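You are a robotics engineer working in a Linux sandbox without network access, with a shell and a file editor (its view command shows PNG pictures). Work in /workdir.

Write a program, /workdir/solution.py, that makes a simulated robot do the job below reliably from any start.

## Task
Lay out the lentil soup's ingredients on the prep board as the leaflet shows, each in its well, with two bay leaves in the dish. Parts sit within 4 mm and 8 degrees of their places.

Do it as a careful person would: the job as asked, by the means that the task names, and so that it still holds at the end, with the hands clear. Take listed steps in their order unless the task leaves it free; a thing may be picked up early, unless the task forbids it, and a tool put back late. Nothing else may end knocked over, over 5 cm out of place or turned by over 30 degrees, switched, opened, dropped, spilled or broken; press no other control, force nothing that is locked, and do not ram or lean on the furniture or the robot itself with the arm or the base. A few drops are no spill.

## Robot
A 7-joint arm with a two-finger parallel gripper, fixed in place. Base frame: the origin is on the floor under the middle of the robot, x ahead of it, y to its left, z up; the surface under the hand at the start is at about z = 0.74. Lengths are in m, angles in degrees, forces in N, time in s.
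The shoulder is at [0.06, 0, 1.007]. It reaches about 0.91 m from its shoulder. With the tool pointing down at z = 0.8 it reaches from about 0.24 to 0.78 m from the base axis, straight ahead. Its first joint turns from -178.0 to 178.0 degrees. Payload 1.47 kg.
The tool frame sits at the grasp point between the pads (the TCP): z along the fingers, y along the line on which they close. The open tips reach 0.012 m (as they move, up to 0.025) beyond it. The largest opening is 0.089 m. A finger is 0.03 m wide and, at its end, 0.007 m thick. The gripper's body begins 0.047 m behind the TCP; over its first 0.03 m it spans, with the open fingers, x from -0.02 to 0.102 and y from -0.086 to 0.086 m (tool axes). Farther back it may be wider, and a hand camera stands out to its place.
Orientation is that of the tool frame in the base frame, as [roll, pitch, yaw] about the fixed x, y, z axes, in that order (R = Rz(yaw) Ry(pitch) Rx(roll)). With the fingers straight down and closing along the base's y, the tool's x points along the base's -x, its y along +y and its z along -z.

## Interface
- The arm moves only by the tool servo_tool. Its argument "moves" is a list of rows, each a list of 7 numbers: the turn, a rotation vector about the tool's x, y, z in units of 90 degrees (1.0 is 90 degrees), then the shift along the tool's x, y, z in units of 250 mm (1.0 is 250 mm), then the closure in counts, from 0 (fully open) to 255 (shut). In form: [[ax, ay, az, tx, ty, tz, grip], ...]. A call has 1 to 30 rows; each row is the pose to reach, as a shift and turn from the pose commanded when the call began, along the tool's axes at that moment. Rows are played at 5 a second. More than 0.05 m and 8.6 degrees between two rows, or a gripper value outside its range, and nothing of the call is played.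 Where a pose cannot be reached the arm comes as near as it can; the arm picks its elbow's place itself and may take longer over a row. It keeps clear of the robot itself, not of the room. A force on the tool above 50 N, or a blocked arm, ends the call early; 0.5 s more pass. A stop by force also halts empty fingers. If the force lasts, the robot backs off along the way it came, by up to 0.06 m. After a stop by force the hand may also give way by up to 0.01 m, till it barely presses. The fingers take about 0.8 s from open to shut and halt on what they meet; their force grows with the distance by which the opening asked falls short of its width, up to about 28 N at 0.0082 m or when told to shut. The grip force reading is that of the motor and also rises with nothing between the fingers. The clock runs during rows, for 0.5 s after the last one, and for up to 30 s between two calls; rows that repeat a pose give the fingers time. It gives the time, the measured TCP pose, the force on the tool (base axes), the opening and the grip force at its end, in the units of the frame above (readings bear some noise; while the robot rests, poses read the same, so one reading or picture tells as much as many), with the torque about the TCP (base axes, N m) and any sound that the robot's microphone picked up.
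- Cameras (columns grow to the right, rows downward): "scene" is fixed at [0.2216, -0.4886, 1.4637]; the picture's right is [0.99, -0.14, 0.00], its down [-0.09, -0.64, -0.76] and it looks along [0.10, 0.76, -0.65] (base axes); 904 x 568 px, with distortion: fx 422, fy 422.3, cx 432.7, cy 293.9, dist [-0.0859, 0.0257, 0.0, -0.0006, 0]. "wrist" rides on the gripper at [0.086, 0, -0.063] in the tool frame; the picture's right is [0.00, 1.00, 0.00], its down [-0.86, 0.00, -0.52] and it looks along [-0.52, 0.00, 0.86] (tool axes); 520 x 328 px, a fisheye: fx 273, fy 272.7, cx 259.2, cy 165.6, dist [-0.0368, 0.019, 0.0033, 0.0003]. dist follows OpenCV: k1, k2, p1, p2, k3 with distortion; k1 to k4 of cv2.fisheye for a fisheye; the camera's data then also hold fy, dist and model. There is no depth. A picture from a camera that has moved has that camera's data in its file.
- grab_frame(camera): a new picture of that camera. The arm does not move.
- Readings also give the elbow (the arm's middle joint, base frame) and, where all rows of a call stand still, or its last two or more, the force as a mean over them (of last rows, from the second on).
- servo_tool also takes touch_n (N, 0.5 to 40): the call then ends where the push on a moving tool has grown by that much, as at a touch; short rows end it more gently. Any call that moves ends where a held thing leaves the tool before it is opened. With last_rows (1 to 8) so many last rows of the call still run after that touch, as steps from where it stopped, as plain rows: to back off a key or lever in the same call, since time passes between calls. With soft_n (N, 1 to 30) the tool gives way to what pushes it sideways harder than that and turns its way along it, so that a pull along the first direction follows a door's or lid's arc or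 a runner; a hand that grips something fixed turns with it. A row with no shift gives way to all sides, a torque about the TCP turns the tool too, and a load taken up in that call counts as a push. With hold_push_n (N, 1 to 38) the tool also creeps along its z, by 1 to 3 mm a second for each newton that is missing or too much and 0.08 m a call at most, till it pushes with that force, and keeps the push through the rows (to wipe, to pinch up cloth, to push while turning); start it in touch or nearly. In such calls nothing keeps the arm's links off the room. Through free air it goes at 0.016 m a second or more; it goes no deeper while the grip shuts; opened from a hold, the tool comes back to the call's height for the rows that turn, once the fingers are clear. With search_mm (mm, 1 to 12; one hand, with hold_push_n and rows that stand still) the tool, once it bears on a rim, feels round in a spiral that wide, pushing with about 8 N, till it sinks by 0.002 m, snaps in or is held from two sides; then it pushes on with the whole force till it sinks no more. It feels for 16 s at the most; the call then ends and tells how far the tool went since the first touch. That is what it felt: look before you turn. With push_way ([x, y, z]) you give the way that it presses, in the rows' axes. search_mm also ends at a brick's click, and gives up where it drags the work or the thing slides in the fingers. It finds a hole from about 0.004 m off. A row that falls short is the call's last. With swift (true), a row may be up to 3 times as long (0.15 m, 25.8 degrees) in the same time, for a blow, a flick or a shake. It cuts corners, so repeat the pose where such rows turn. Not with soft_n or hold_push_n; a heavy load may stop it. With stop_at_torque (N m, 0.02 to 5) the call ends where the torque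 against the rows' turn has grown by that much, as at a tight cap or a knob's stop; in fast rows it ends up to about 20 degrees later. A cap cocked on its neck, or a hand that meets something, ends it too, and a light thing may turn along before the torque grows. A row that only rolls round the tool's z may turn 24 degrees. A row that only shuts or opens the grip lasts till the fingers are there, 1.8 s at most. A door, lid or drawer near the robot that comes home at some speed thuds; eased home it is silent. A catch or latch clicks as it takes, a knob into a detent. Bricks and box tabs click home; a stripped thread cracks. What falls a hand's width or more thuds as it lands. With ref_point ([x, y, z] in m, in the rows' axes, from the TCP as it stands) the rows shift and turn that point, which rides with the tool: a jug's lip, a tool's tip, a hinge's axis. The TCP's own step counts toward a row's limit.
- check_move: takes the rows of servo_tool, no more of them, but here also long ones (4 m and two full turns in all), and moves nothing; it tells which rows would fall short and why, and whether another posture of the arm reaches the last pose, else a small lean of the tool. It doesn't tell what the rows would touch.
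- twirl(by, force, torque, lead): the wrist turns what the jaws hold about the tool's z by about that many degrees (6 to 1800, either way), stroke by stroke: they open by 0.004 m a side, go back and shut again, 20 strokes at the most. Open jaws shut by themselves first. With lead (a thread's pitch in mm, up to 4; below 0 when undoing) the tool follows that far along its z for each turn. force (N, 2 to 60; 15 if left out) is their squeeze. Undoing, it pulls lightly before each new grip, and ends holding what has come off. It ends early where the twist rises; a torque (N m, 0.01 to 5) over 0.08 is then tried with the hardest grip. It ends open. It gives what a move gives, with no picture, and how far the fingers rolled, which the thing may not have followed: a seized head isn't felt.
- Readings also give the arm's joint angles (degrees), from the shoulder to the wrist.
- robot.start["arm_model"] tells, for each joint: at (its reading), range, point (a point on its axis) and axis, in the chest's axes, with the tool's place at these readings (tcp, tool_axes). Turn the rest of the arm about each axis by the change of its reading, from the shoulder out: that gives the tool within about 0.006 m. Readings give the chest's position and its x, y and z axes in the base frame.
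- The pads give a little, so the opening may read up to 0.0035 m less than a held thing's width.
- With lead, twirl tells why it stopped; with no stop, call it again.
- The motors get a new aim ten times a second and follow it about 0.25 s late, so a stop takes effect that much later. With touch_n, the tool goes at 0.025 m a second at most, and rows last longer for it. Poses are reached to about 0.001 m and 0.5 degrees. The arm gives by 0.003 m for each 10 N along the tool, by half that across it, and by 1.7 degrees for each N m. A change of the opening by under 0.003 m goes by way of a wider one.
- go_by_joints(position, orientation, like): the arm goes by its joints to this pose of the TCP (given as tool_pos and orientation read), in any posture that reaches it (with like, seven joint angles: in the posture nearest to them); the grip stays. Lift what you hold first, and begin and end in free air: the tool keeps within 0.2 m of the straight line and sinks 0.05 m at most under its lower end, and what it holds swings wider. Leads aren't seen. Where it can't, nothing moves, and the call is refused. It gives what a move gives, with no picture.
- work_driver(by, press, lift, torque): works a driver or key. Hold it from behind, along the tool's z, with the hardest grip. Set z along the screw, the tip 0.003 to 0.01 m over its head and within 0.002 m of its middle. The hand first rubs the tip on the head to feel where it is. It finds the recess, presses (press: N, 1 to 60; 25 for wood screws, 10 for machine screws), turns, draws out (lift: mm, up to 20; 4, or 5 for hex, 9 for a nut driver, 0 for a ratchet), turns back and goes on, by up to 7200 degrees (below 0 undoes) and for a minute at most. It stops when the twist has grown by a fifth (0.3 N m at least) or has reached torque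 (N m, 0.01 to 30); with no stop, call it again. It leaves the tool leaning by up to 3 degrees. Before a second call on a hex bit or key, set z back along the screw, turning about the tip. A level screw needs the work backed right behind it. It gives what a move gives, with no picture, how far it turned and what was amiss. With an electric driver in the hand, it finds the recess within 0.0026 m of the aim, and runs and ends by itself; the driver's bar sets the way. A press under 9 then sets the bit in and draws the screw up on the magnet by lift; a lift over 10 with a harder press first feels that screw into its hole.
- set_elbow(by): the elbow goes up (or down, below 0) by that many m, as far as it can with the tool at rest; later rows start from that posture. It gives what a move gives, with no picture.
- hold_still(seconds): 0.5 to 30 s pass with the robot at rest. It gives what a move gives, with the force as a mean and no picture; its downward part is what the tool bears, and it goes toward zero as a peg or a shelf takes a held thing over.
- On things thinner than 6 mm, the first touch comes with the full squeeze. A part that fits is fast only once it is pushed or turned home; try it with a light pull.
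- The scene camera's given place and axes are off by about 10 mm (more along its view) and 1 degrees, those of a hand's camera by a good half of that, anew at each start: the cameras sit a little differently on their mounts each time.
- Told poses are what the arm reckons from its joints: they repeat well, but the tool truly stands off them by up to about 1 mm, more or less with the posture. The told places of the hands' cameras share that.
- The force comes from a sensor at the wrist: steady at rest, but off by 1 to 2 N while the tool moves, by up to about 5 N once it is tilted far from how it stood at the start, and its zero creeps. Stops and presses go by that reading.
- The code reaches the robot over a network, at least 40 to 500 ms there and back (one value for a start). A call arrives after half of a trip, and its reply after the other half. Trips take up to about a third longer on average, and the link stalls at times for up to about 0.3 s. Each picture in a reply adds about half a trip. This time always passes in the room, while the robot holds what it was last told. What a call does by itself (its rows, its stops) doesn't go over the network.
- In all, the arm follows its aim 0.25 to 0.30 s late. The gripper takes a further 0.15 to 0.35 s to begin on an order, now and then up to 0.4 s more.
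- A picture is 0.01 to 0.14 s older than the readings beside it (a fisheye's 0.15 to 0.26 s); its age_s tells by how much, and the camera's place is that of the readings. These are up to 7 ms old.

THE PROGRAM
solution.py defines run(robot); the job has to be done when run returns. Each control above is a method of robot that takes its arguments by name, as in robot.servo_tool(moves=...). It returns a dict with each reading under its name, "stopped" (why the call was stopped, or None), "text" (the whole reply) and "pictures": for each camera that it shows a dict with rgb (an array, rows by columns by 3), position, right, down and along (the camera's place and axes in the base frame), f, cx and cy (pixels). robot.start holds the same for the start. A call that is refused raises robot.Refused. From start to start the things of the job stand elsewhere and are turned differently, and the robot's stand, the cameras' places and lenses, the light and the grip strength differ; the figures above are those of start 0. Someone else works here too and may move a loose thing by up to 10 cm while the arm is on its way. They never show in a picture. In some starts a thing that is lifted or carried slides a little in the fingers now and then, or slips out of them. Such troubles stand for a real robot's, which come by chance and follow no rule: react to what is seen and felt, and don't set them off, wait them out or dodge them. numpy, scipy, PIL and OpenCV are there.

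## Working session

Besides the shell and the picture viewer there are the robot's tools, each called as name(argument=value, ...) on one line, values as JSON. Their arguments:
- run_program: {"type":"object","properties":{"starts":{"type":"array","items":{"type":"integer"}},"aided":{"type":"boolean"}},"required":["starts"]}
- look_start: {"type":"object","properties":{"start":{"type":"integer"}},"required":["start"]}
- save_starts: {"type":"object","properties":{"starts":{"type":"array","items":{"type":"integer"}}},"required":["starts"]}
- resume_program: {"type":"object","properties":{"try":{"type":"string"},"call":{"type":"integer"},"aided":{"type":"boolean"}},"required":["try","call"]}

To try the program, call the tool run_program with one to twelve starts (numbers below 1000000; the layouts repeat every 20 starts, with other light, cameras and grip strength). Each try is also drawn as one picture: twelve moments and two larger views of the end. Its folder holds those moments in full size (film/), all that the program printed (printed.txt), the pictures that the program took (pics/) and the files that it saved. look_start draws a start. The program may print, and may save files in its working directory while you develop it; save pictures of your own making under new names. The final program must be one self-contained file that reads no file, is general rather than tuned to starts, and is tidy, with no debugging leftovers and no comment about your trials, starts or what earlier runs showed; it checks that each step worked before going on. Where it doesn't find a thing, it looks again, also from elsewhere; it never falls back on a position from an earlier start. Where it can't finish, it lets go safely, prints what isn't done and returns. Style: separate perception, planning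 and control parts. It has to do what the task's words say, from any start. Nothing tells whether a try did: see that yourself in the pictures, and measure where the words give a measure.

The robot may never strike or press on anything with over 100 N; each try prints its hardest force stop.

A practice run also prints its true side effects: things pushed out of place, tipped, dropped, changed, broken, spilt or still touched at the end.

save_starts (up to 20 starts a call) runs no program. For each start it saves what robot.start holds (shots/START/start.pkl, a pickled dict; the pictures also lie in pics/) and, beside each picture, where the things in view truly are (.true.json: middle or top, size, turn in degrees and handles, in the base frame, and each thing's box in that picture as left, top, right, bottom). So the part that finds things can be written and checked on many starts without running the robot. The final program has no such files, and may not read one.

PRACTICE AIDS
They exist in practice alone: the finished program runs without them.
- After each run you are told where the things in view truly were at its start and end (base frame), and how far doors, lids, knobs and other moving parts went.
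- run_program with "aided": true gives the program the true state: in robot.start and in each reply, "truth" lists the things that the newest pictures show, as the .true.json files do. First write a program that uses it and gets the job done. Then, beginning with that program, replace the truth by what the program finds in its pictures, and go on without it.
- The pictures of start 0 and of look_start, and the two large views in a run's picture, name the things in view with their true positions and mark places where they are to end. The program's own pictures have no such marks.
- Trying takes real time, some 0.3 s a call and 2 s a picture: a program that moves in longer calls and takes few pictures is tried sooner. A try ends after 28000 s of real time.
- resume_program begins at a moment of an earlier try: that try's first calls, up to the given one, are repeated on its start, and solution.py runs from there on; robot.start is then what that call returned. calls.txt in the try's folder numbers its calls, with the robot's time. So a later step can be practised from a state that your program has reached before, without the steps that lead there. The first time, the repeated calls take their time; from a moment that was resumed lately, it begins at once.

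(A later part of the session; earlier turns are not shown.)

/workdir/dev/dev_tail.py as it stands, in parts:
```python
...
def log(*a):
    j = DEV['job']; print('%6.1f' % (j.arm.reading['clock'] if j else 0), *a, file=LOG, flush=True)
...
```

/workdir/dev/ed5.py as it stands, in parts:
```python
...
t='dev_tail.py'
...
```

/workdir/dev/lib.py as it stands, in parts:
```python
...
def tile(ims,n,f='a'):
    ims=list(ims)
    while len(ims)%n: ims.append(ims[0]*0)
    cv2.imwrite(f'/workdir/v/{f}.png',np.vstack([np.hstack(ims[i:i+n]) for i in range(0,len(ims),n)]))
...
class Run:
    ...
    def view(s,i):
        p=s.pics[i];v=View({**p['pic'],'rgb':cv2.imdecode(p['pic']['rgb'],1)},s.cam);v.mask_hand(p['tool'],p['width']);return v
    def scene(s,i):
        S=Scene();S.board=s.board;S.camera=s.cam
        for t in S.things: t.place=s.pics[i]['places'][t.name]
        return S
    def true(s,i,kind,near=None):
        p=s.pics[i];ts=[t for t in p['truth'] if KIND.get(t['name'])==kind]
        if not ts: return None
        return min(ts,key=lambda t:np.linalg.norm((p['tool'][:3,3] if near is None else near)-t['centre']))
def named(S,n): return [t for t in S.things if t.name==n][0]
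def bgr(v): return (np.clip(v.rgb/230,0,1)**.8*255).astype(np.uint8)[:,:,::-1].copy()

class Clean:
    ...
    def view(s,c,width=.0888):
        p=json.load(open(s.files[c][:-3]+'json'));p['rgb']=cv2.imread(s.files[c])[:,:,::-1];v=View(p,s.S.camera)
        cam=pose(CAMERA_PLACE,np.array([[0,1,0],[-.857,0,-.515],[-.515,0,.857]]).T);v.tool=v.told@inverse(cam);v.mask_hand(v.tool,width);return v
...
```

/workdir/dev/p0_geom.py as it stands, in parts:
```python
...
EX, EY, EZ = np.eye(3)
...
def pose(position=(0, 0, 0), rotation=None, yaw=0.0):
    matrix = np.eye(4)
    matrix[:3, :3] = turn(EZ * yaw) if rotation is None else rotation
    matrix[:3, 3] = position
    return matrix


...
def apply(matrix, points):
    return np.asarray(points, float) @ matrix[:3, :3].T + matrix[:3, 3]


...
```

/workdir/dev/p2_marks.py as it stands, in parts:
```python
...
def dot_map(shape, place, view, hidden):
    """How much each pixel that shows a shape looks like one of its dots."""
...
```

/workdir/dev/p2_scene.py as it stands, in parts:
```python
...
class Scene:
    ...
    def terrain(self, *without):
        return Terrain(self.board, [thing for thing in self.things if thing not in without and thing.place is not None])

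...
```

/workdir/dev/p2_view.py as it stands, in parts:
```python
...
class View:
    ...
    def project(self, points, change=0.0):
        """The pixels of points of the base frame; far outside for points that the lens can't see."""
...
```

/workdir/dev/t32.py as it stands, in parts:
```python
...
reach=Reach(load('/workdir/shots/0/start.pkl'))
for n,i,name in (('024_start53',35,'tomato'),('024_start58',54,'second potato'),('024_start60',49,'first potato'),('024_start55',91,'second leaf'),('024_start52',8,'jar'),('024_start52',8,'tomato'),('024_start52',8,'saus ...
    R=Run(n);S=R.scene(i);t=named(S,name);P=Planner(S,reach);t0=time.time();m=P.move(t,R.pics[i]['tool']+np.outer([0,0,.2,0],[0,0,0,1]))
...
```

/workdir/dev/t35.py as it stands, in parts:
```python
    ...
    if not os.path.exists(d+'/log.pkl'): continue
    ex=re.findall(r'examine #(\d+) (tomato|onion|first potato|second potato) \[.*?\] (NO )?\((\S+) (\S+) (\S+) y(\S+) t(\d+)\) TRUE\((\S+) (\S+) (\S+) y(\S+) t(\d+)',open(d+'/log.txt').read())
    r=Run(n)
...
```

run_program(starts=[62,63,64,65,66,67,68,69,70,71,72], aided=true)

```text
start 62: the program ran to its end; ended at 97 s after 28 calls; force stops 0; side effects: prep leaf is still touched; picture: runs/026_start62/film.png
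truly, at the start (base frame, m): prep board middle [0.539, 0.221, 0.762], turned -44.0 degrees; sausage link middle [0.207, 0.446, 0.766], turned 42.0 degrees; squash quarter middle [0.422, 0.488, 0.772], turned -36.0 degrees; baby potato middle [0.227, 0.368, 0.772], turned 26.0 degrees; baby potato middle [0.302, 0.329, 0.772], turned 61.0 degrees; pearl onion middle [0.329, 0.564, 0.778], turned -24.0 degrees; salad tomato middle [0.331, 0.43, 0.774], turned -44.0 degrees; lentil jar middle [0.799, 0.122, 0.795], turned -44.0 degrees; oregano tin middle [0.843, -0.033, 0.771], turned -44.0 degrees; cumin tin middle [0.725, 0.061, 0.771], turned -44.0 degrees; coriander tin middle [0.867, 0.063, 0.771], turned -44.0 degrees; herb dish middle [0.657, -0.034, 0.766], turned -44.0 degrees; fresh bay leaf middle [0.724, -0.12, 0.787], turned -49.0 degrees; fresh bay leaf middle [0.752, -0.148, 0.787], turned -49.0 degrees; slate board middle [0.539, 0.221, 0.759], turned -44.0 degrees; paprika tin middle [0.786, 0.015, 0.771], turned -44.0 degrees
truly, at the end (base frame, m): prep board middle [0.539, 0.221, 0.762], turned -44.0 degrees; sausage link middle [0.207, 0.446, 0.766], turned 42.0 degrees; squash quarter middle [0.422, 0.488, 0.772], turned -36.0 degrees; baby potato middle [0.227, 0.368, 0.772], turned 26.0 degrees; baby potato middle [0.302, 0.329, 0.772], turned 61.0 degrees; pearl onion middle [0.329, 0.564, 0.778], turned -24.0 degrees; salad tomato middle [0.331, 0.43, 0.774], turned -44.0 degrees; lentil jar middle [0.799, 0.122, 0.795], turned -44.0 degrees; oregano tin middle [0.843, -0.033, 0.771], turned -44.0 degrees; cumin tin middle [0.725, 0.061, 0.771], turned -44.0 degrees; coriander tin middle [0.867, 0.063, 0.771], turned -44.0 degrees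; herb dish middle [0.657, -0.034, 0.766], turned -44.0 degrees; fresh bay leaf middle [0.716, -0.093, 0.821], turned -51.0 degrees; fresh bay leaf middle [0.752, -0.148, 0.787], turned -49.0 degrees; paprika tin middle [0.786, 0.015, 0.771], turned -44.0 degrees; slate board middle [0.539, 0.221, 0.759], turned -44.0 degrees
^^^^
  File "solution.py", line 1940, in g
    try: r = f(self, *a, **k)
             ~^^^^^^^^^^^^^^^
  File "solution.py", line 1775, in carry
    self.arm.go(*[shifted(station, EZ * extra) for station in stations], end, step=0.02, touch_n=4)
    ~~~~~~~~~~~^^^^^^^^^^^^^^^^^^^^^^^^^^^^^^^^^^^^^^^^^^^^^^^^^^^^^^^^^^^^^^^^^^^^^^^^^^^^^^^^^^^^
  File "solution.py", line 2015, in _go
    try: return _go0(self, *stations, **k)
                ~~~~^^^^^^^^^^^^^^^^^^^^^^
  File "solution.py", line 1538, in go
    raise Trouble(stopped or "the arm fell short")
<run_path>.Trouble: the arm fell short

start 63: the program ran to its end; ended at 94 s after 29 calls; force stops 0; side effects: prep leaf is still touched; picture: runs/026_start63/film.png
truly, at the start (base frame, m): prep board middle [0.528, 0.222, 0.762], turned -45.0 degrees; sausage link middle [0.199, 0.452, 0.766], turned 41.0 degrees; squash quarter middle [0.415, 0.491, 0.772], turned -37.0 degrees; baby potato middle [0.219, 0.374, 0.772], turned 25.0 degrees; baby potato middle [0.293, 0.334, 0.772], turned 60.0 degrees; pearl onion middle [0.323, 0.568, 0.778], turned -25.0 degrees; salad tomato middle [0.323, 0.434, 0.774], turned -45.0 degrees; lentil jar middle [0.786, 0.119, 0.795], turned -45.0 degrees; oregano tin middle [0.829, -0.036, 0.771], turned -45.0 degrees; cumin tin middle [0.712, 0.059, 0.771], turned -45.0 degrees; coriander tin middle [0.853, 0.059,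 0.771], turned -45.0 degrees; herb dish middle [0.643, -0.034, 0.766], turned -45.0 degrees; fresh bay leaf middle [0.708, -0.121, 0.787], turned -50.0 degrees; fresh bay leaf middle [0.736, -0.15, 0.787], turned -50.0 degrees; slate board middle [0.528, 0.222, 0.759], turned -45.0 degrees
truly, at the end (base frame, m): prep board middle [0.528, 0.222, 0.762], turned -45.0 degrees; sausage link middle [0.199, 0.452, 0.766], turned 41.0 degrees; squash quarter middle [0.415, 0.491, 0.772], turned -37.0 degrees; baby potato middle [0.219, 0.374, 0.772], turned 25.0 degrees; baby potato middle [0.293, 0.334, 0.772], turned 60.0 degrees; pearl onion middle [0.323, 0.568, 0.778], turned -25.0 degrees; salad tomato middle [0.323, 0.434, 0.774], turned -45.0 degrees; lentil jar middle [0.786, 0.119, 0.795], turned -45.0 degrees; oregano tin middle [0.829, -0.036, 0.771], turned -45.0 degrees; cumin tin middle [0.712, 0.059, 0.771], turned -45.0 degrees; coriander tin middle [0.853, 0.059, 0.771], turned -45.0 degrees; herb dish middle [0.643, -0.034, 0.766], turned -45.0 degrees; fresh bay leaf middle [0.7, -0.086, 0.82], turned -50.0 degrees; fresh bay leaf middle [0.736, -0.15, 0.787], turned -50.0 degrees; paprika tin middle [0.772, 0.013, 0.771], turned -45.0 degrees; slate board middle [0.528, 0.222, 0.759], turned -45.0 degrees
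^^^^
  File "solution.py", line 1940, in g
    try: r = f(self, *a, **k)
             ~^^^^^^^^^^^^^^^
  File "solution.py", line 1775, in carry
    self.arm.go(*[shifted(station, EZ * extra) for station in stations], end, step=0.02, touch_n=4)
    ~~~~~~~~~~~^^^^^^^^^^^^^^^^^^^^^^^^^^^^^^^^^^^^^^^^^^^^^^^^^^^^^^^^^^^^^^^^^^^^^^^^^^^^^^^^^^^^
  File "solution.py", line 2015, in _go
    try: return _go0(self, *stations, **k)
                ~~~~^^^^^^^^^^^^^^^^^^^^^^
  File "solution.py", line 1538, in go
    raise Trouble(stopped or "the arm fell short")
<run_path>.Trouble: the arm fell short

start 64: the program ran to its end; ended at 100 s after 31 calls; force stops 0; side effects: prep leaf is still touched; picture: runs/026_start64/film.png
truly, at the start (base frame, m): prep board middle [0.528, 0.222, 0.762], turned -45.0 degrees; sausage link middle [0.199, 0.452, 0.766], turned 41.0 degrees; squash quarter middle [0.415, 0.491, 0.772], turned -37.0 degrees; baby potato middle [0.219, 0.374, 0.772], turned 25.0 degrees; baby potato middle [0.293, 0.334, 0.772], turned 60.0 degrees; pearl onion middle [0.323, 0.568, 0.778], turned -25.0 degrees; salad tomato middle [0.323, 0.434, 0.774], turned -45.0 degrees; lentil jar middle [0.786, 0.119, 0.795], turned -45.0 degrees; oregano tin middle [0.829, -0.036, 0.771], turned -45.0 degrees; cumin tin middle [0.712, 0.059, 0.771], turned -45.0 degrees; coriander tin middle [0.853, 0.059, 0.771], turned -45.0 degrees; herb dish middle [0.643, -0.034, 0.766], turned -45.0 degrees; fresh bay leaf middle [0.708, -0.121, 0.787], turned -50.0 degrees; fresh bay leaf middle [0.736, -0.15, 0.787], turned -50.0 degrees; paprika tin middle [0.772, 0.013, 0.771], turned -45.0 degrees; slate board middle [0.528, 0.222, 0.759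], turned -45.0 degrees
truly, at the end (base frame, m): prep board middle [0.528, 0.222, 0.762], turned -45.0 degrees; sausage link middle [0.199, 0.452, 0.766], turned 41.0 degrees; squash quarter middle [0.415, 0.491, 0.772], turned -37.0 degrees; baby potato middle [0.219, 0.374, 0.772], turned 25.0 degrees; baby potato middle [0.293, 0.334, 0.772], turned 60.0 degrees; pearl onion middle [0.323, 0.568, 0.778], turned -25.0 degrees; salad tomato middle [0.323, 0.434, 0.774], turned -45.0 degrees; lentil jar middle [0.786, 0.119, 0.795], turned -45.0 degrees; oregano tin middle [0.829, -0.036, 0.771], turned -45.0 degrees; cumin tin middle [0.712, 0.059, 0.771], turned -45.0 degrees; coriander tin middle [0.853, 0.059, 0.771], turned -45.0 degrees; herb dish middle [0.643, -0.034, 0.766], turned -45.0 degrees; fresh bay leaf middle [0.697, -0.086, 0.82], turned -51.0 degrees; fresh bay leaf middle [0.736, -0.15, 0.787], turned -50.0 degrees; paprika tin middle [0.772, 0.013, 0.771], turned -45.0 degrees; slate board middle [0.528, 0.222, 0.759], turned -45.0 degrees
^^^^
  File "solution.py", line 1940, in g
    try: r = f(self, *a, **k)
             ~^^^^^^^^^^^^^^^
  File "solution.py", line 1775, in carry
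    self.arm.go(*[shifted(station, EZ * extra) for station in stations], end, step=0.02, touch_n=4)
    ~~~~~~~~~~~^^^^^^^^^^^^^^^^^^^^^^^^^^^^^^^^^^^^^^^^^^^^^^^^^^^^^^^^^^^^^^^^^^^^^^^^^^^^^^^^^^^^
  File "solution.py", line 2015, in _go
    try: return _go0(self, *stations, **k)
                ~~~~^^^^^^^^^^^^^^^^^^^^^^
  File "solution.py", line 1538, in go
    raise Trouble(stopped or "the arm fell short")
<run_path>.Trouble: the arm fell short

start 65: the program ran to its end; ended at 97 s after 31 calls; force stops 0; side effects: prep leaf is still touched; picture: runs/026_start65/film.png
truly, at the start (base frame, m): prep board middle [0.532, 0.224, 0.762], turned -45.0 degrees; sausage link middle [0.204, 0.455, 0.766], turned 41.0 degrees; squash quarter middle [0.42, 0.493, 0.772], turned -37.0 degrees; baby potato middle [0.223, 0.377, 0.772], turned 25.0 degrees; baby potato middle [0.298, 0.337, 0.772], turned 60.0 degrees; pearl onion middle [0.328, 0.571, 0.778], turned -25.0 degrees; salad tomato middle [0.328, 0.437, 0.774], turned -45.0 degrees; lentil jar middle [0.79, 0.121, 0.795], turned -45.0 degrees; oregano tin middle [0.833, -0.034, 0.771], turned -45.0 degrees; cumin tin middle [0.716, 0.061, 0.771], turned -45.0 degrees; coriander tin middle [0.857, 0.061, 0.771], turned -45.0 degrees; herb dish middle [0.647, -0.032, 0.766], turned -45.0 degrees; fresh bay leaf middle [0.712, -0.119, 0.787], turned -50.0 degrees; fresh bay leaf middle [0.74, -0.147, 0.787], turned -50.0 degrees; slate board middle [0.532, 0.224, 0.759], turned -45.0 degrees
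truly, at the end (base frame, m): prep board middle [0.532, 0.224, 0.762], turned -45.0 degrees; sausage link middle [0.204, 0.455, 0.766], turned 41.0 degrees; squash quarter middle [0.42, 0.493, 0.772], turned -37.0 degrees; baby potato middle [0.223, 0.377, 0.772], turned 25.0 degrees; baby potato middle [0.298, 0.337, 0.772], turned 60.0 degrees; pearl onion middle [0.328, 0.571, 0.778], turned -25.0 degrees; salad tomato middle [0.328, 0.437, 0.774], turned -45.0 degrees; lentil jar middle [0.79, 0.121, 0.795], turned -45.0 degrees; oregano tin middle [0.833, -0.034, 0.771], turned -45.0 degrees; cumin tin middle [0.716, 0.061, 0.771], turned -45.0 degrees; coriander tin middle [0.857, 0.061, 0.771], turned -45.0 degrees; herb dish middle [0.647, -0.032, 0.766], turned -45.0 degrees; fresh bay leaf middle [0.701, -0.084, 0.82], turned -51.0 degrees; fresh bay leaf middle [0.74, -0.147, 0.787], turned -50.0 degrees; paprika tin middle [0.776, 0.015, 0.771], turned -45.0 degrees; slate board middle [0.532, 0.224, 0.759], turned -45.0 degrees
^^^^
  File "solution.py", line 1940, in g
    try: r = f(self, *a, **k)
             ~^^^^^^^^^^^^^^^
  File "solution.py", line 1775, in carry
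    self.arm.go(*[shifted(station, EZ * extra) for station in stations], end, step=0.02, touch_n=4)
    ~~~~~~~~~~~^^^^^^^^^^^^^^^^^^^^^^^^^^^^^^^^^^^^^^^^^^^^^^^^^^^^^^^^^^^^^^^^^^^^^^^^^^^^^^^^^^^^
  File "solution.py", line 2015, in _go
    try: return _go0(self, *stations, **k)
                ~~~~^^^^^^^^^^^^^^^^^^^^^^
  File "solution.py", line 1538, in go
    raise Trouble(stopped or "the arm fell short")
<run_path>.Trouble: the arm fell short

start 66: the program ran to its end; ended at 765 s after 309 calls; force stops 0; side effects: none; picture: runs/026_start66/film.png
truly, at the start (base frame, m): prep board middle [0.528, 0.222, 0.762], turned -45.0 degrees; sausage link middle [0.199, 0.452, 0.766], turned 41.0 degrees; squash quarter middle [0.415, 0.491, 0.772], turned -37.0 degrees; baby potato middle [0.219, 0.374, 0.772], turned 25.0 degrees; baby potato middle [0.293, 0.334, 0.772], turned 60.0 degrees; pearl onion middle [0.323, 0.568, 0.778], turned -25.0 degrees; salad tomato middle [0.323, 0.434, 0.774], turned -45.0 degrees; lentil jar middle [0.786, 0.119, 0.795], turned -45.0 degrees; oregano tin middle [0.829, -0.036, 0.771], turned -45.0 degrees; cumin tin middle [0.712, 0.059, 0.771], turned -45.0 degrees; coriander tin middle [0.853, 0.059, 0.771], turned -45.0 degrees; herb dish middle [0.643, -0.034, 0.766], turned -45.0 degrees; fresh bay leaf middle [0.708, -0.121, 0.787], turned -50.0 degrees; fresh bay leaf middle [0.736, -0.15, 0.787], turned -50.0 degrees; slate board middle [0.528, 0.222, 0.759], turned -45.0 degrees; recipe leaflet middle [0.789, 0.393, 0.873], turned -46.0 degrees
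truly, at the end (base frame, m): prep board middle [0.528, 0.222, 0.762], turned -45.0 degrees; sausage link middle [0.199, 0.452, 0.766], turned 41.0 degrees; squash quarter middle [0.415, 0.491, 0.772], turned -37.0 degrees; baby potato middle [0.219, 0.374, 0.772], turned 25.0 degrees; baby potato middle [0.293, 0.334, 0.772], turned 60.0 degrees; pearl onion middle [0.323, 0.568, 0.778], turned -25.0 degrees; salad tomato middle [0.323, 0.434, 0.774], turned -45.0 degrees; lentil jar middle [0.786, 0.119, 0.795], turned -45.0 degrees; oregano tin middle [0.829, -0.036, 0.771], turned -45.0 degrees; cumin tin middle [0.712, 0.059, 0.771], turned -45.0 degrees; coriander tin middle [0.853, 0.059, 0.771], turned -45.0 degrees; herb dish middle [0.569, 0.083, 0.774], turned -44.0 degrees; fresh bay leaf middle [0.576, 0.09, 0.766], turned -45.0 degrees; fresh bay leaf middle [0.561, 0.074, 0.766], turned -45.0 degrees; slate board middle [0.528, 0.222, 0.759], turned -45.0 degrees; recipe leaflet middle [0.789, 0.393, 0.873], turned -46.0 degrees

start 67: the program ran to its end; ended at 717 s after 302 calls; force stops 0; side effects: none; picture: runs/026_start67/film.png
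truly, at the start (base frame, m): prep board middle [0.536, 0.229, 0.762], turned -45.0 degrees; sausage link middle [0.206, 0.456, 0.766], turned 41.0 degrees; squash quarter middle [0.421, 0.496, 0.772], turned -37.0 degrees; baby potato middle [0.226, 0.378, 0.772], turned 25.0 degrees; baby potato middle [0.3, 0.339, 0.772], turned 60.0 degrees; pearl onion middle [0.328, 0.573, 0.778], turned -25.0 degrees; salad tomato middle [0.33, 0.439, 0.774], turned -45.0 degrees; lentil jar middle [0.795, 0.128, 0.795], turned -45.0 degrees; oregano tin middle [0.839, -0.027, 0.771], turned -45.0 degrees; cumin tin middle [0.722, 0.067, 0.771], turned -45.0 degrees; coriander tin middle [0.863, 0.069, 0.771], turned -45.0 degrees; herb dish middle [0.653, -0.026, 0.766], turned -45.0 degrees; fresh bay leaf middle [0.719, -0.113, 0.787], turned -50.0 degrees; fresh bay leaf middle [0.748, -0.141, 0.787], turned -49.0 degrees; slate board middle [0.536, 0.229, 0.759], turned -45.0 degrees
truly, at the end (base frame, m): prep board middle [0.537, 0.229, 0.762], turned -45.0 degrees; sausage link middle [0.206, 0.456, 0.766], turned 42.0 degrees; squash quarter middle [0.421, 0.496, 0.772], turned -37.0 degrees; baby potato middle [0.226, 0.378, 0.772], turned 25.0 degrees; baby potato middle [0.3, 0.339, 0.772], turned 60.0 degrees; pearl onion middle [0.328, 0.573, 0.778], turned -25.0 degrees; salad tomato middle [0.33, 0.439, 0.774], turned -45.0 degrees; lentil jar middle [0.795, 0.128, 0.795], turned -45.0 degrees; oregano tin middle [0.839, -0.027, 0.771], turned -45.0 degrees; cumin tin middle [0.722, 0.067, 0.771], turned -45.0 degrees; coriander tin middle [0.863, 0.069, 0.771], turned -45.0 degrees; herb dish middle [0.578, 0.09, 0.774], turned -43.0 degrees; fresh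 bay leaf middle [0.586, 0.098, 0.766], turned -44.0 degrees; fresh bay leaf middle [0.571, 0.081, 0.766], turned -44.0 degrees; slate board middle [0.537, 0.229, 0.759], turned -45.0 degrees; recipe leaflet middle [0.746, 0.441, 0.873], turned -44.0 degrees

start 68: the program ran to its end; ended at 694 s after 292 calls; force stops 0; side effects: none; picture: runs/026_start68/film.png
truly, at the start (base frame, m): prep board middle [0.528, 0.222, 0.762], turned -45.0 degrees; sausage link middle [0.199, 0.452, 0.766], turned 41.0 degrees; squash quarter middle [0.415, 0.491, 0.772], turned -37.0 degrees; baby potato middle [0.219, 0.374, 0.772], turned 25.0 degrees; baby potato middle [0.293, 0.334, 0.772], turned 60.0 degrees; pearl onion middle [0.323, 0.568, 0.778], turned -25.0 degrees; salad tomato middle [0.323, 0.434, 0.774], turned -45.0 degrees; lentil jar middle [0.786, 0.119, 0.795], turned -45.0 degrees; oregano tin middle [0.829, -0.036, 0.771], turned -45.0 degrees; cumin tin middle [0.712, 0.059, 0.771], turned -45.0 degrees; coriander tin middle [0.853, 0.059, 0.771], turned -45.0 degrees; herb dish middle [0.643, -0.034, 0.766], turned -45.0 degrees; fresh bay leaf middle [0.708, -0.121, 0.787], turned -50.0 degrees; fresh bay leaf middle [0.736, -0.15, 0.787], turned -50.0 degrees; slate board middle [0.528, 0.222, 0.759], turned -45.0 degrees; recipe leaflet middle [0.759, 0.409, 0.873], turned -46.0 degrees
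truly, at the end (base frame, m): prep board middle [0.528, 0.222, 0.762], turned -45.0 degrees; sausage link middle [0.199, 0.452, 0.766], turned 41.0 degrees; squash quarter middle [0.415, 0.491, 0.772], turned -37.0 degrees; baby potato middle [0.219, 0.374, 0.772], turned 25.0 degrees; baby potato middle [0.293, 0.334, 0.772], turned 60.0 degrees; pearl onion middle [0.323, 0.568, 0.778], turned -25.0 degrees; salad tomato middle [0.323, 0.434, 0.774], turned -45.0 degrees; lentil jar middle [0.786, 0.119, 0.795], turned -45.0 degrees; oregano tin middle [0.829, -0.036, 0.771], turned -45.0 degrees; cumin tin middle [0.712, 0.059, 0.771], turned -45.0 degrees; coriander tin middle [0.853, 0.059, 0.771], turned -45.0 degrees; herb dish middle [0.569, 0.082, 0.774], turned -45.0 degrees; fresh bay leaf middle [0.576, 0.089, 0.766], turned -45.0 degrees; fresh bay leaf middle [0.563, 0.073, 0.766], turned -45.0 degrees; slate board middle [0.528, 0.222, 0.759], turned -45.0 degrees; recipe leaflet middle [0.759, 0.409, 0.873], turned -46.0 degrees

start 69: the program ran to its end; ended at 799 s after 351 calls; force stops 0; side effects: none; picture: runs/026_start69/film.png
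truly, at the start (base frame, m): prep board middle [0.528, 0.222, 0.762], turned -45.0 degrees; sausage link middle [0.199, 0.452, 0.766], turned 41.0 degrees; squash quarter middle [0.415, 0.491, 0.772], turned -37.0 degrees; baby potato middle [0.219, 0.374, 0.772], turned 25.0 degrees; baby potato middle [0.293, 0.334, 0.772], turned 60.0 degrees; pearl onion middle [0.323, 0.568, 0.778], turned -25.0 degrees; salad tomato middle [0.323, 0.434, 0.774], turned -45.0 degrees; lentil jar middle [0.786, 0.119, 0.795], turned -45.0 degrees; oregano tin middle [0.829, -0.036, 0.771], turned -45.0 degrees; cumin tin middle [0.712, 0.059, 0.771], turned -45.0 degrees; coriander tin middle [0.853, 0.059, 0.771], turned -45.0 degrees; herb dish middle [0.643, -0.034, 0.766], turned -45.0 degrees; fresh bay leaf middle [0.708, -0.121, 0.787], turned -50.0 degrees; fresh bay leaf middle [0.736, -0.15, 0.787], turned -50.0 degrees
truly, at the end (base frame, m): prep board middle [0.528, 0.222, 0.762], turned -45.0 degrees; sausage link middle [0.199, 0.452, 0.766], turned 41.0 degrees; squash quarter middle [0.415, 0.491, 0.772], turned -37.0 degrees; baby potato middle [0.538, 0.22, 0.78], turned -45.0 degrees; baby potato middle [0.596, 0.179, 0.78], turned -43.0 degrees; pearl onion middle [0.433, 0.317, 0.786], turned -164.0 degrees; salad tomato middle [0.484, 0.267, 0.782], turned -3.0 degrees; lentil jar middle [0.491, 0.376, 0.803], turned -45.0 degrees; oregano tin middle [0.829, -0.036, 0.771], turned -45.0 degrees; cumin tin middle [0.712, 0.059, 0.771], turned -45.0 degrees; coriander tin middle [0.853, 0.059, 0.771], turned -45.0 degrees; herb dish middle [0.643, -0.034, 0.766], turned -45.0 degrees; fresh bay leaf middle [0.708, -0.121, 0.787], turned -52.0 degrees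; fresh bay leaf middle [0.736, -0.15, 0.787], turned -52.0 degrees; slate board middle [0.528, 0.222, 0.759], turned -45.0 degrees; recipe leaflet middle [0.732, 0.451, 0.873], turned -43.0 degrees

start 70: the program ran to its end; ended at 1013 s after 518 calls; force stops 0; side effects: none; picture: runs/026_start70/film.png
truly, at the start (base frame, m): prep board middle [0.538, 0.221, 0.762], turned -45.0 degrees; sausage link middle [0.208, 0.449, 0.766], turned 41.0 degrees; squash quarter middle [0.424, 0.489, 0.772], turned -37.0 degrees; baby potato middle [0.228, 0.371, 0.772], turned 25.0 degrees; baby potato middle [0.303, 0.332, 0.772], turned 60.0 degrees; pearl onion middle [0.331, 0.566, 0.778], turned -25.0 degrees; salad tomato middle [0.332, 0.432, 0.774], turned -45.0 degrees; lentil jar middle [0.797, 0.119, 0.795], turned -45.0 degrees; oregano tin middle [0.84, -0.036, 0.771], turned -45.0 degrees; cumin tin middle [0.723, 0.059, 0.771], turned -45.0 degrees; coriander tin middle [0.864, 0.06, 0.771], turned -45.0 degrees; herb dish middle [0.654, -0.035, 0.766], turned -45.0 degrees; fresh bay leaf middle [0.72, -0.121, 0.787], turned -50.0 degrees; fresh bay leaf middle [0.748, -0.15, 0.787], turned -49.0 degrees; slate board middle [0.538, 0.221, 0.759], turned -45.0 degrees; paprika tin middle [0.783, 0.013, 0.771], turned -45.0 degrees
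truly, at the end (base frame, m): prep board middle [0.538, 0.221, 0.762], turned -45.0 degrees; sausage link middle [0.208, 0.449, 0.766], turned 41.0 degrees; squash quarter middle [0.424, 0.489, 0.772], turned -37.0 degrees; baby potato middle [0.548, 0.22, 0.78], turned -45.0 degrees; baby potato middle [0.606, 0.177, 0.78], turned -44.0 degrees; pearl onion middle [0.442, 0.315, 0.786], turned 177.0 degrees; salad tomato middle [0.495, 0.263, 0.782], turned -148.0 degrees; lentil jar middle [0.5, 0.374, 0.803], turned -45.0 degrees; oregano tin middle [0.84, -0.036, 0.771], turned -45.0 degrees; cumin tin middle [0.723, 0.059, 0.771], turned -45.0 degrees; coriander tin middle [0.864, 0.06, 0.771], turned -45.0 degrees; herb dish middle [0.654, -0.035, 0.766], turned -45.0 degrees; fresh bay leaf middle [0.72, -0.122, 0.787], turned -52.0 degrees; fresh bay leaf middle [0.748, -0.15, 0.787], turned -52.0 degrees; slate board middle [0.538, 0.221, 0.759], turned -45.0 degrees; recipe leaflet middle [0.768, 0.42, 0.873], turned -47.0 degrees

start 71: the program ran to its end; ended at 1235 s after 458 calls; force stops 0; side effects: none; picture: runs/026_start71/film.png
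truly, at the start (base frame, m): prep board middle [0.528, 0.222, 0.762], turned -45.0 degrees; sausage link middle [0.199, 0.452, 0.766], turned 41.0 degrees; squash quarter middle [0.415, 0.491, 0.772], turned -37.0 degrees; baby potato middle [0.219, 0.374, 0.772], turned 25.0 degrees; baby potato middle [0.293, 0.334, 0.772], turned 60.0 degrees; pearl onion middle [0.323, 0.568, 0.778], turned -25.0 degrees; salad tomato middle [0.323, 0.434, 0.774], turned -45.0 degrees; lentil jar middle [0.786, 0.119, 0.795], turned -45.0 degrees; oregano tin middle [0.829, -0.036, 0.771], turned -45.0 degrees; cumin tin middle [0.712, 0.059, 0.771], turned -45.0 degrees; coriander tin middle [0.853, 0.059, 0.771], turned -45.0 degrees; herb dish middle [0.643, -0.034, 0.766], turned -45.0 degrees; fresh bay leaf middle [0.708, -0.121, 0.787], turned -50.0 degrees; fresh bay leaf middle [0.736, -0.15, 0.787], turned -50.0 degrees; slate board middle [0.528, 0.222, 0.759], turned -45.0 degrees; paprika tin middle [0.772, 0.013, 0.771], turned -45.0 degrees
truly, at the end (base frame, m): prep board middle [0.528, 0.222, 0.762], turned -45.0 degrees; sausage link middle [0.199, 0.452, 0.766], turned 41.0 degrees; squash quarter middle [0.415, 0.491, 0.772], turned -37.0 degrees; baby potato middle [0.538, 0.222, 0.78], turned -49.0 degrees; baby potato middle [0.595, 0.18, 0.78], turned -45.0 degrees; pearl onion middle [0.432, 0.317, 0.784], turned -150.0 degrees; salad tomato middle [0.484, 0.266, 0.782], turned -45.0 degrees; lentil jar middle [0.492, 0.375, 0.803], turned -46.0 degrees; oregano tin middle [0.828, -0.036, 0.771], turned -45.0 degrees; cumin tin middle [0.712, 0.059, 0.771], turned -45.0 degrees; coriander tin middle [0.853, 0.059, 0.771], turned -45.0 degrees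; herb dish middle [0.643, -0.034, 0.766], turned -45.0 degrees; fresh bay leaf middle [0.708, -0.121, 0.787], turned -52.0 degrees; fresh bay leaf middle [0.736, -0.15, 0.787], turned -51.0 degrees; slate board middle [0.528, 0.222, 0.759], turned -45.0 degrees; recipe leaflet middle [0.705, 0.471, 0.873], turned -47.0 degrees

start 72: the program ran to its end; ended at 921 s after 436 calls; force stops 0; side effects: none; picture: runs/026_start72/film.png
truly, at the start (base frame, m): prep board middle [0.528, 0.222, 0.762], turned -45.0 degrees; sausage link middle [0.199, 0.452, 0.766], turned 41.0 degrees; squash quarter middle [0.415, 0.491, 0.772], turned -37.0 degrees; baby potato middle [0.219, 0.374, 0.772], turned 25.0 degrees; baby potato middle [0.293, 0.334, 0.772], turned 60.0 degrees; pearl onion middle [0.323, 0.568, 0.778], turned -25.0 degrees; salad tomato middle [0.323, 0.434, 0.774], turned -45.0 degrees; lentil jar middle [0.786, 0.119, 0.795], turned -45.0 degrees; oregano tin middle [0.829, -0.036, 0.771], turned -45.0 degrees; cumin tin middle [0.712, 0.059, 0.771], turned -45.0 degrees; coriander tin middle [0.853, 0.059, 0.771], turned -45.0 degrees; herb dish middle [0.643, -0.034, 0.766], turned -45.0 degrees; fresh bay leaf middle [0.708, -0.121, 0.787], turned -50.0 degrees; fresh bay leaf middle [0.736, -0.15, 0.787], turned -50.0 degrees; slate board middle [0.528, 0.222, 0.759], turned -45.0 degrees; paprika tin middle [0.772, 0.013, 0.771], turned -45.0 degrees
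truly, at the end (base frame, m): prep board middle [0.528, 0.222, 0.762], turned -45.0 degrees; sausage link middle [0.199, 0.452, 0.766], turned 41.0 degrees; squash quarter middle [0.415, 0.491, 0.772], turned -37.0 degrees; baby potato middle [0.537, 0.222, 0.78], turned -45.0 degrees; baby potato middle [0.595, 0.178, 0.78], turned -46.0 degrees; pearl onion middle [0.433, 0.316, 0.786], turned -17.0 degrees; salad tomato middle [0.485, 0.265, 0.782], turned -38.0 degrees; lentil jar middle [0.491, 0.376, 0.803], turned -40.0 degrees; oregano tin middle [0.829, -0.036, 0.771], turned -45.0 degrees; cumin tin middle [0.712, 0.059, 0.771], turned -45.0 degrees; coriander tin middle [0.853, 0.059, 0.771], turned -45.0 degrees; herb dish middle [0.643, -0.034, 0.766], turned -45.0 degrees; fresh bay leaf middle [0.708, -0.121, 0.787], turned -53.0 degrees; fresh bay leaf middle [0.736, -0.15, 0.787], turned -52.0 degrees; slate board middle [0.528, 0.222, 0.759], turned -45.0 degrees; recipe leaflet middle [0.747, 0.44, 0.873], turned -48.0 degrees
```

```bash
cd /workdir/runs; for s in 66 67 68; do echo "--- $s"; awk '/SLIDE/{n++} /SCRAMBLED/{n=0} /RESULT/{print n" strokes", $0} /FAILED|TROUBLE|BOARD/{print}' 026_start$s/log.txt | cut -c1-140; done; for s in 69 70 71 72; do echo "--- $s"; awk '/ == /{printf "\n%s %s:",$3,$4} /DROP/{printf " D"} /feel short/{f=1} /sits/{printf " %s",substr($3,1,1)} /TROUBLE/&&!/purpose/{printf " [%s]",substr($0,19,46)} /NO PLAN/{printf " NOPLAN"} /FAILED/{printf " FAILED"} /search #/{printf " s"}' 026_start$s/log.txt; echo; grep -E "END (pearl|salad|baby)" 026_start$s/log.txt | cut -c12-| tr '\n' ';'; echo; done
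```

```text
--- 66
2 strokes  358.6 RESULT ['TRUE(126.8 -60.7 -6.3 y-0 t3)', 'TRUE(127.3 -82.6 -6.3 y-0 t3)']
1 strokes  436.5 RESULT ['TRUE(127.5 -61.4 -6.3 y-0 t3)', 'TRUE(127.3 -82.6 -6.3 y-1 t3)']
2 strokes  539.7 RESULT ['TRUE(126.8 -60.7 -6.3 y2 t3)', 'TRUE(127.3 -82.6 -6.3 y-0 t3)']
2 strokes  643.1 RESULT ['TRUE(126.8 -60.7 -6.3 y-0 t3)', 'TRUE(128.0 -83.3 -6.3 y-0 t3)']
2 strokes  759.9 RESULT ['TRUE(126.8 -60.7 -6.3 y-0 t3)', 'TRUE(127.3 -82.6 -6.3 y-0 t3)']
--- 67
1 strokes  317.8 RESULT ['TRUE(127.3 -60.8 -6.6 y-1 t3)', 'TRUE(126.2 -82.7 -6.6 y-0 t3)']
2 strokes  418.6 RESULT ['TRUE(128.0 -60.1 -6.6 y-0 t3)', 'TRUE(127.6 -82.8 -6.6 y-0 t3)']
2 strokes  518.1 RESULT ['TRUE(127.3 -60.8 -6.6 y-1 t3)', 'TRUE(126.9 -82.0 -6.6 y-0 t3)']
2 strokes  619.8 RESULT ['TRUE(128.0 -60.1 -6.6 y-0 t3)', 'TRUE(126.9 -83.5 -6.6 y-1 t3)']
2 strokes  711.9 RESULT ['TRUE(126.6 -60.1 -6.6 y-0 t3)', 'TRUE(127.6 -82.8 -6.6 y-0 t3)']
--- 68
1 strokes  320.7 RESULT ['TRUE(128.5 -57.3 -5.3 y-4 t3)', 'TRUE(128.0 -80.6 -5.3 y-2 t3)']
2 strokes  417.2 RESULT ['TRUE(127.8 -58.0 -5.3 y0 t3)', 'TRUE(128.0 -80.6 -5.3 y0 t3)']
2 strokes  517.3 RESULT ['TRUE(127.1 -58.7 -5.3 y0 t3)', 'TRUE(126.6 -80.6 -5.3 y0 t3)']
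1 strokes  589.9 RESULT ['TRUE(127.1 -57.3 -5.3 y-1 t3)', 'TRUE(128.0 -79.2 -5.3 y1 t3)']
2 strokes  688.8 RESULT ['TRUE(127.8 -59.4 -5.3 y0 t3)', 'TRUE(130.1 -79.9 -5.3 y0 t3)']
--- 69
 s s s s s s s s s s s s s
jar : T
tomato : D s F D F F F T
onion : D F D F T
first potato: D F D F F T
second potato: D F D F T
baby potato [7.2 6.3 7.8] 0 5;baby potato [77.2 18.3  7.7] 2 5;pearl onion [-135.6    0.6   14.2] -119 0;salad tomato [-64.2   1.3  10. ] 42 0;
--- 70
 s s s s s s s s s s s s s
jar : [approach it isn't where it was] F T
tomato : D s F D F F F F F F F FAILED
onion : D F D F T
first potato: D F D F T
second potato: D s F D F T
tomato : F F F F F T
baby potato [7.6 6.6 7.8] -1 5;baby potato [79.2 16.4  7.9] 0 5;pearl onion [-134.6    0.4   13.7] -139 0;salad tomato [-60.3   0.3   9.8] -104 0;
--- 71
 s s s s s s s s s s s s s s s
jar : T
tomato : D F D F T
onion : D F D s s s s s [find it isn't found] s s s s s [find it isn't found] FAILED
first potato: D s F D F T
second potato: D s F D F T
onion : s s s s s [find it isn't found] s s s s s [find it isn't found] FAILED
baby potato [6.3 7.4 8. ] -4 5;baby potato [76.2 18.2  7.9] 0 5;pearl onion [-135.8   -0.8   12.1] -105 48;salad tomato [-63.    0.1  10. ] 0 0;
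--- 72
 s s s s s s s s s s s s s
jar : T
tomato : D F D F T
onion : D F D F T
first potato: D F D F [take the grip is wrong] F F F F F T
second potato: D F D F [aim it isn't seen in the hand] F F T
baby potato [6.  5.2 6.9] 0 5;baby potato [78.1 15.   6.8] -1 5;pearl onion [-134.    -1.7   13.1] 28 0;salad tomato [-61.2  -1.1   9. ] 7 0;
```

```bash
cd /workdir/runs; awk '/== tomato/{p=1} /== onion/{p=0} p' 026_start70/log.txt | grep -E "examine|plan" | uniq -f1 | sed -E 's/ +/ /g; s/spare [0-9.]+ //; s/roll \S+ //' | awk '/examine/{print; q=0} /plan/{if(!q)print; q=1}' | head -22 | cut -c1-120; echo; awk '/== onion/{p=1} /== first/{p=0} p' 026_start71/log.txt | grep -E "examine|DROP|search" | head -9 | sed -E 's/ +/ /g' | cut -c1-130
```

```text
 132.9 plan lean 0/0 tip 13.0 target (-62.0 0.0 9.5 y-0 t0) open 52/72
 166.7 examine #18 tomato [0.0, 0.0, 0.0] NO (-200.0 -21.4 32.6 y3 t11) TRUE(-273.9 -3.0 0.7 y158 t177)
 177.2 examine #20 tomato [0.69] (-275.2 -3.4 2.1 y-140 t133) TRUE(-273.9 -3.0 0.7 y158 t177)
 177.2 plan lean 32/31 tip 22.8 target (-62.0 0.0 14.7 y-40 t70) open 52/72
 214.4 examine #24 tomato [0.62] (-111.4 -45.3 26.0 y-26 t23) TRUE(-113.2 -45.8 22.7 y177 t129)
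 214.4 plan lean 22/3 tip 13.7 target (-62.0 0.0 9.5 y20 t0) open 52/72
 246.4 examine #29 tomato [0.68] (-63.9 -4.9 14.1 y16 t21) TRUE(-63.2 -5.3 9.8 y-131 t165)
 246.4 plan lean 14/16 tip 17.1 target (-62.0 0.0 9.5 y-0 t0) open 52/72
 280.8 examine #34 tomato [0.71] (-66.0 -0.8 13.3 y-3 t22) TRUE(-66.7 -0.3 8.8 y-140 t169)
 280.8 plan lean 12/12 tip 16.5 target (-62.0 0.0 9.5 y10 t0) open 52/72
 310.5 examine #39 tomato [0.67] (-59.7 7.0 14.0 y12 t21) TRUE(-58.8 7.3 9.8 y-126 t174)
 310.5 plan lean 15/14 tip 16.9 target (-62.0 0.0 9.5 y-0 t0) open 52/72
 342.2 examine #44 tomato [0.67] (-61.8 6.4 13.5 y-13 t16) TRUE(-62.4 6.7 8.8 y-138 t168)
 342.2 plan lean 4/15 tip 17.0 target (-62.0 0.0 9.5 y-0 t0) open 52/72
 378.9 examine #49 tomato [0.68] (-58.7 6.2 13.4 y-148 t25) TRUE(-60.3 7.4 8.8 y-126 t169)
 378.9 plan lean 8/17 tip 17.5 target (-62.0 0.0 9.5 y-0 t0) open 52/72
 413.6 examine #54 tomato [0.69, 0.68, 0.67] (-61.0 2.5 13.9 y0 t0) TRUE(-61.7 3.1 9.8 y27 t161)
 779.8 examine #99 tomato [0.68, 0.69, 0.65] (-60.9 2.5 14.1 y0 t0) TRUE(-61.7 3.1 9.8 y27 t161)
 779.8 plan lean 0/0 tip 13.0 target (-62.0 0.0 9.5 y-0 t0) open 52/72
 810.6 examine #104 tomato [0.69] (-62.7 0.8 10.6 y-28 t154) TRUE(-63.1 1.7 9.8 y28 t161)
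 810.6 plan lean 24/41 tip 23.9 target (-280.0 -20.0 5.8 y42 t90) open 52/72
 863.5 examine #111 tomato [0.75, 0.72] (-279.5 -18.1 2.6 y-2 t154) TRUE(-279.7 -17.1 1.6 y57 t161)

 312.7 DROP onion (-193.5 8.0 34.2 y0 t0)
 331.0 examine #32 onion [0.59] (-217.8 -9.4 1.4 y97 t59) TRUE(-221.4 -10.2 -0.4 y-18 t49)
 351.9 DROP onion (-162.4 -3.3 34.9 y-11 t30)
 369.3 examine #36 onion [0.19] NO (-161.6 -8.9 23.6 y-153 t42) TRUE(-135.1 -1.5 7.6 y-103 t51)
 369.3 search #36 onion [0.17, 0.12, 0.08] (-20.0 94.3 21.4 y0 t0) TRUE(-135.1 -1.5 7.6 y-103 t51)
 380.7 examine #38 onion [0.12] NO (-19.5 104.3 18.1 y24 t41) TRUE(-135.1 -1.5 7.6 y-103 t51)
 390.4 examine #40 onion [0.21] NO (-30.9 -36.0 20.9 y97 t50) TRUE(-135.1 -1.5 7.6 y-103 t51)
 404.1 search #42 onion [0.3, 0.2, 0.14] (490.0 99.6 -10.5 y0 t0) TRUE(-135.1 -1.5 7.6 y-103 t51)
 422.5 examine #44 onion [0.18] NO (499.3 99.6 -12.9 y-11 t20) TRUE(-135.1 -1.5 7.6 y-103 t51)
```

```bash
cd /workdir/dev; cat > t36.py <<'E'
from lib import *
ims=[];maps=[]
for n,i,name in (('026_start70',29,'tomato'),('026_start70',54,'tomato'),('026_start69',-1,'tomato'),('026_start71',36,'onion'),('026_start70',-1,'onion'),('024_start52',40,'onion')):
    R=Run(n)
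    if i<0 or n.startswith('024'):
        import re
        i=[int(x) for x in re.findall(r'examine #(\d+) '+name,open(f'/workdir/runs/{n}/log.txt').read())][-1]
    S=R.scene(i);t=named(S,name);T=R.true(i,t.kind);P=pose(np.array(T['centre'])-EZ*.0045*(name=='onion'))
    for v in (R.view(i-1),R.view(i)):
        px=v.project(apply(P,t.shape.corners));c=px.mean(0);s=130/(np.ptp(px,axis=0).max()*1.15);M=np.array([[s,0,65-s*c[0]],[0,s,65-s*c[1]]])
        d=dot_map(t.shape,P,v,S.terrain(t).hidden);m=cv2.cvtColor(np.clip(cv2.warpAffine(d,M,(130,130))*800,0,255).astype(np.uint8),cv2.COLOR_GRAY2BGR);cv2.putText(m,'%.2f t%d'%(d.max(),T['tilt']),(2,12),0,.4,(0,255,255))
        ims.append(cv2.warpAffine(bgr(v),M,(130,130),flags=cv2.INTER_CUBIC));maps.append(m)
tile(ims+maps,12)
E
python3 t36.py
```

```text
(no output)
```

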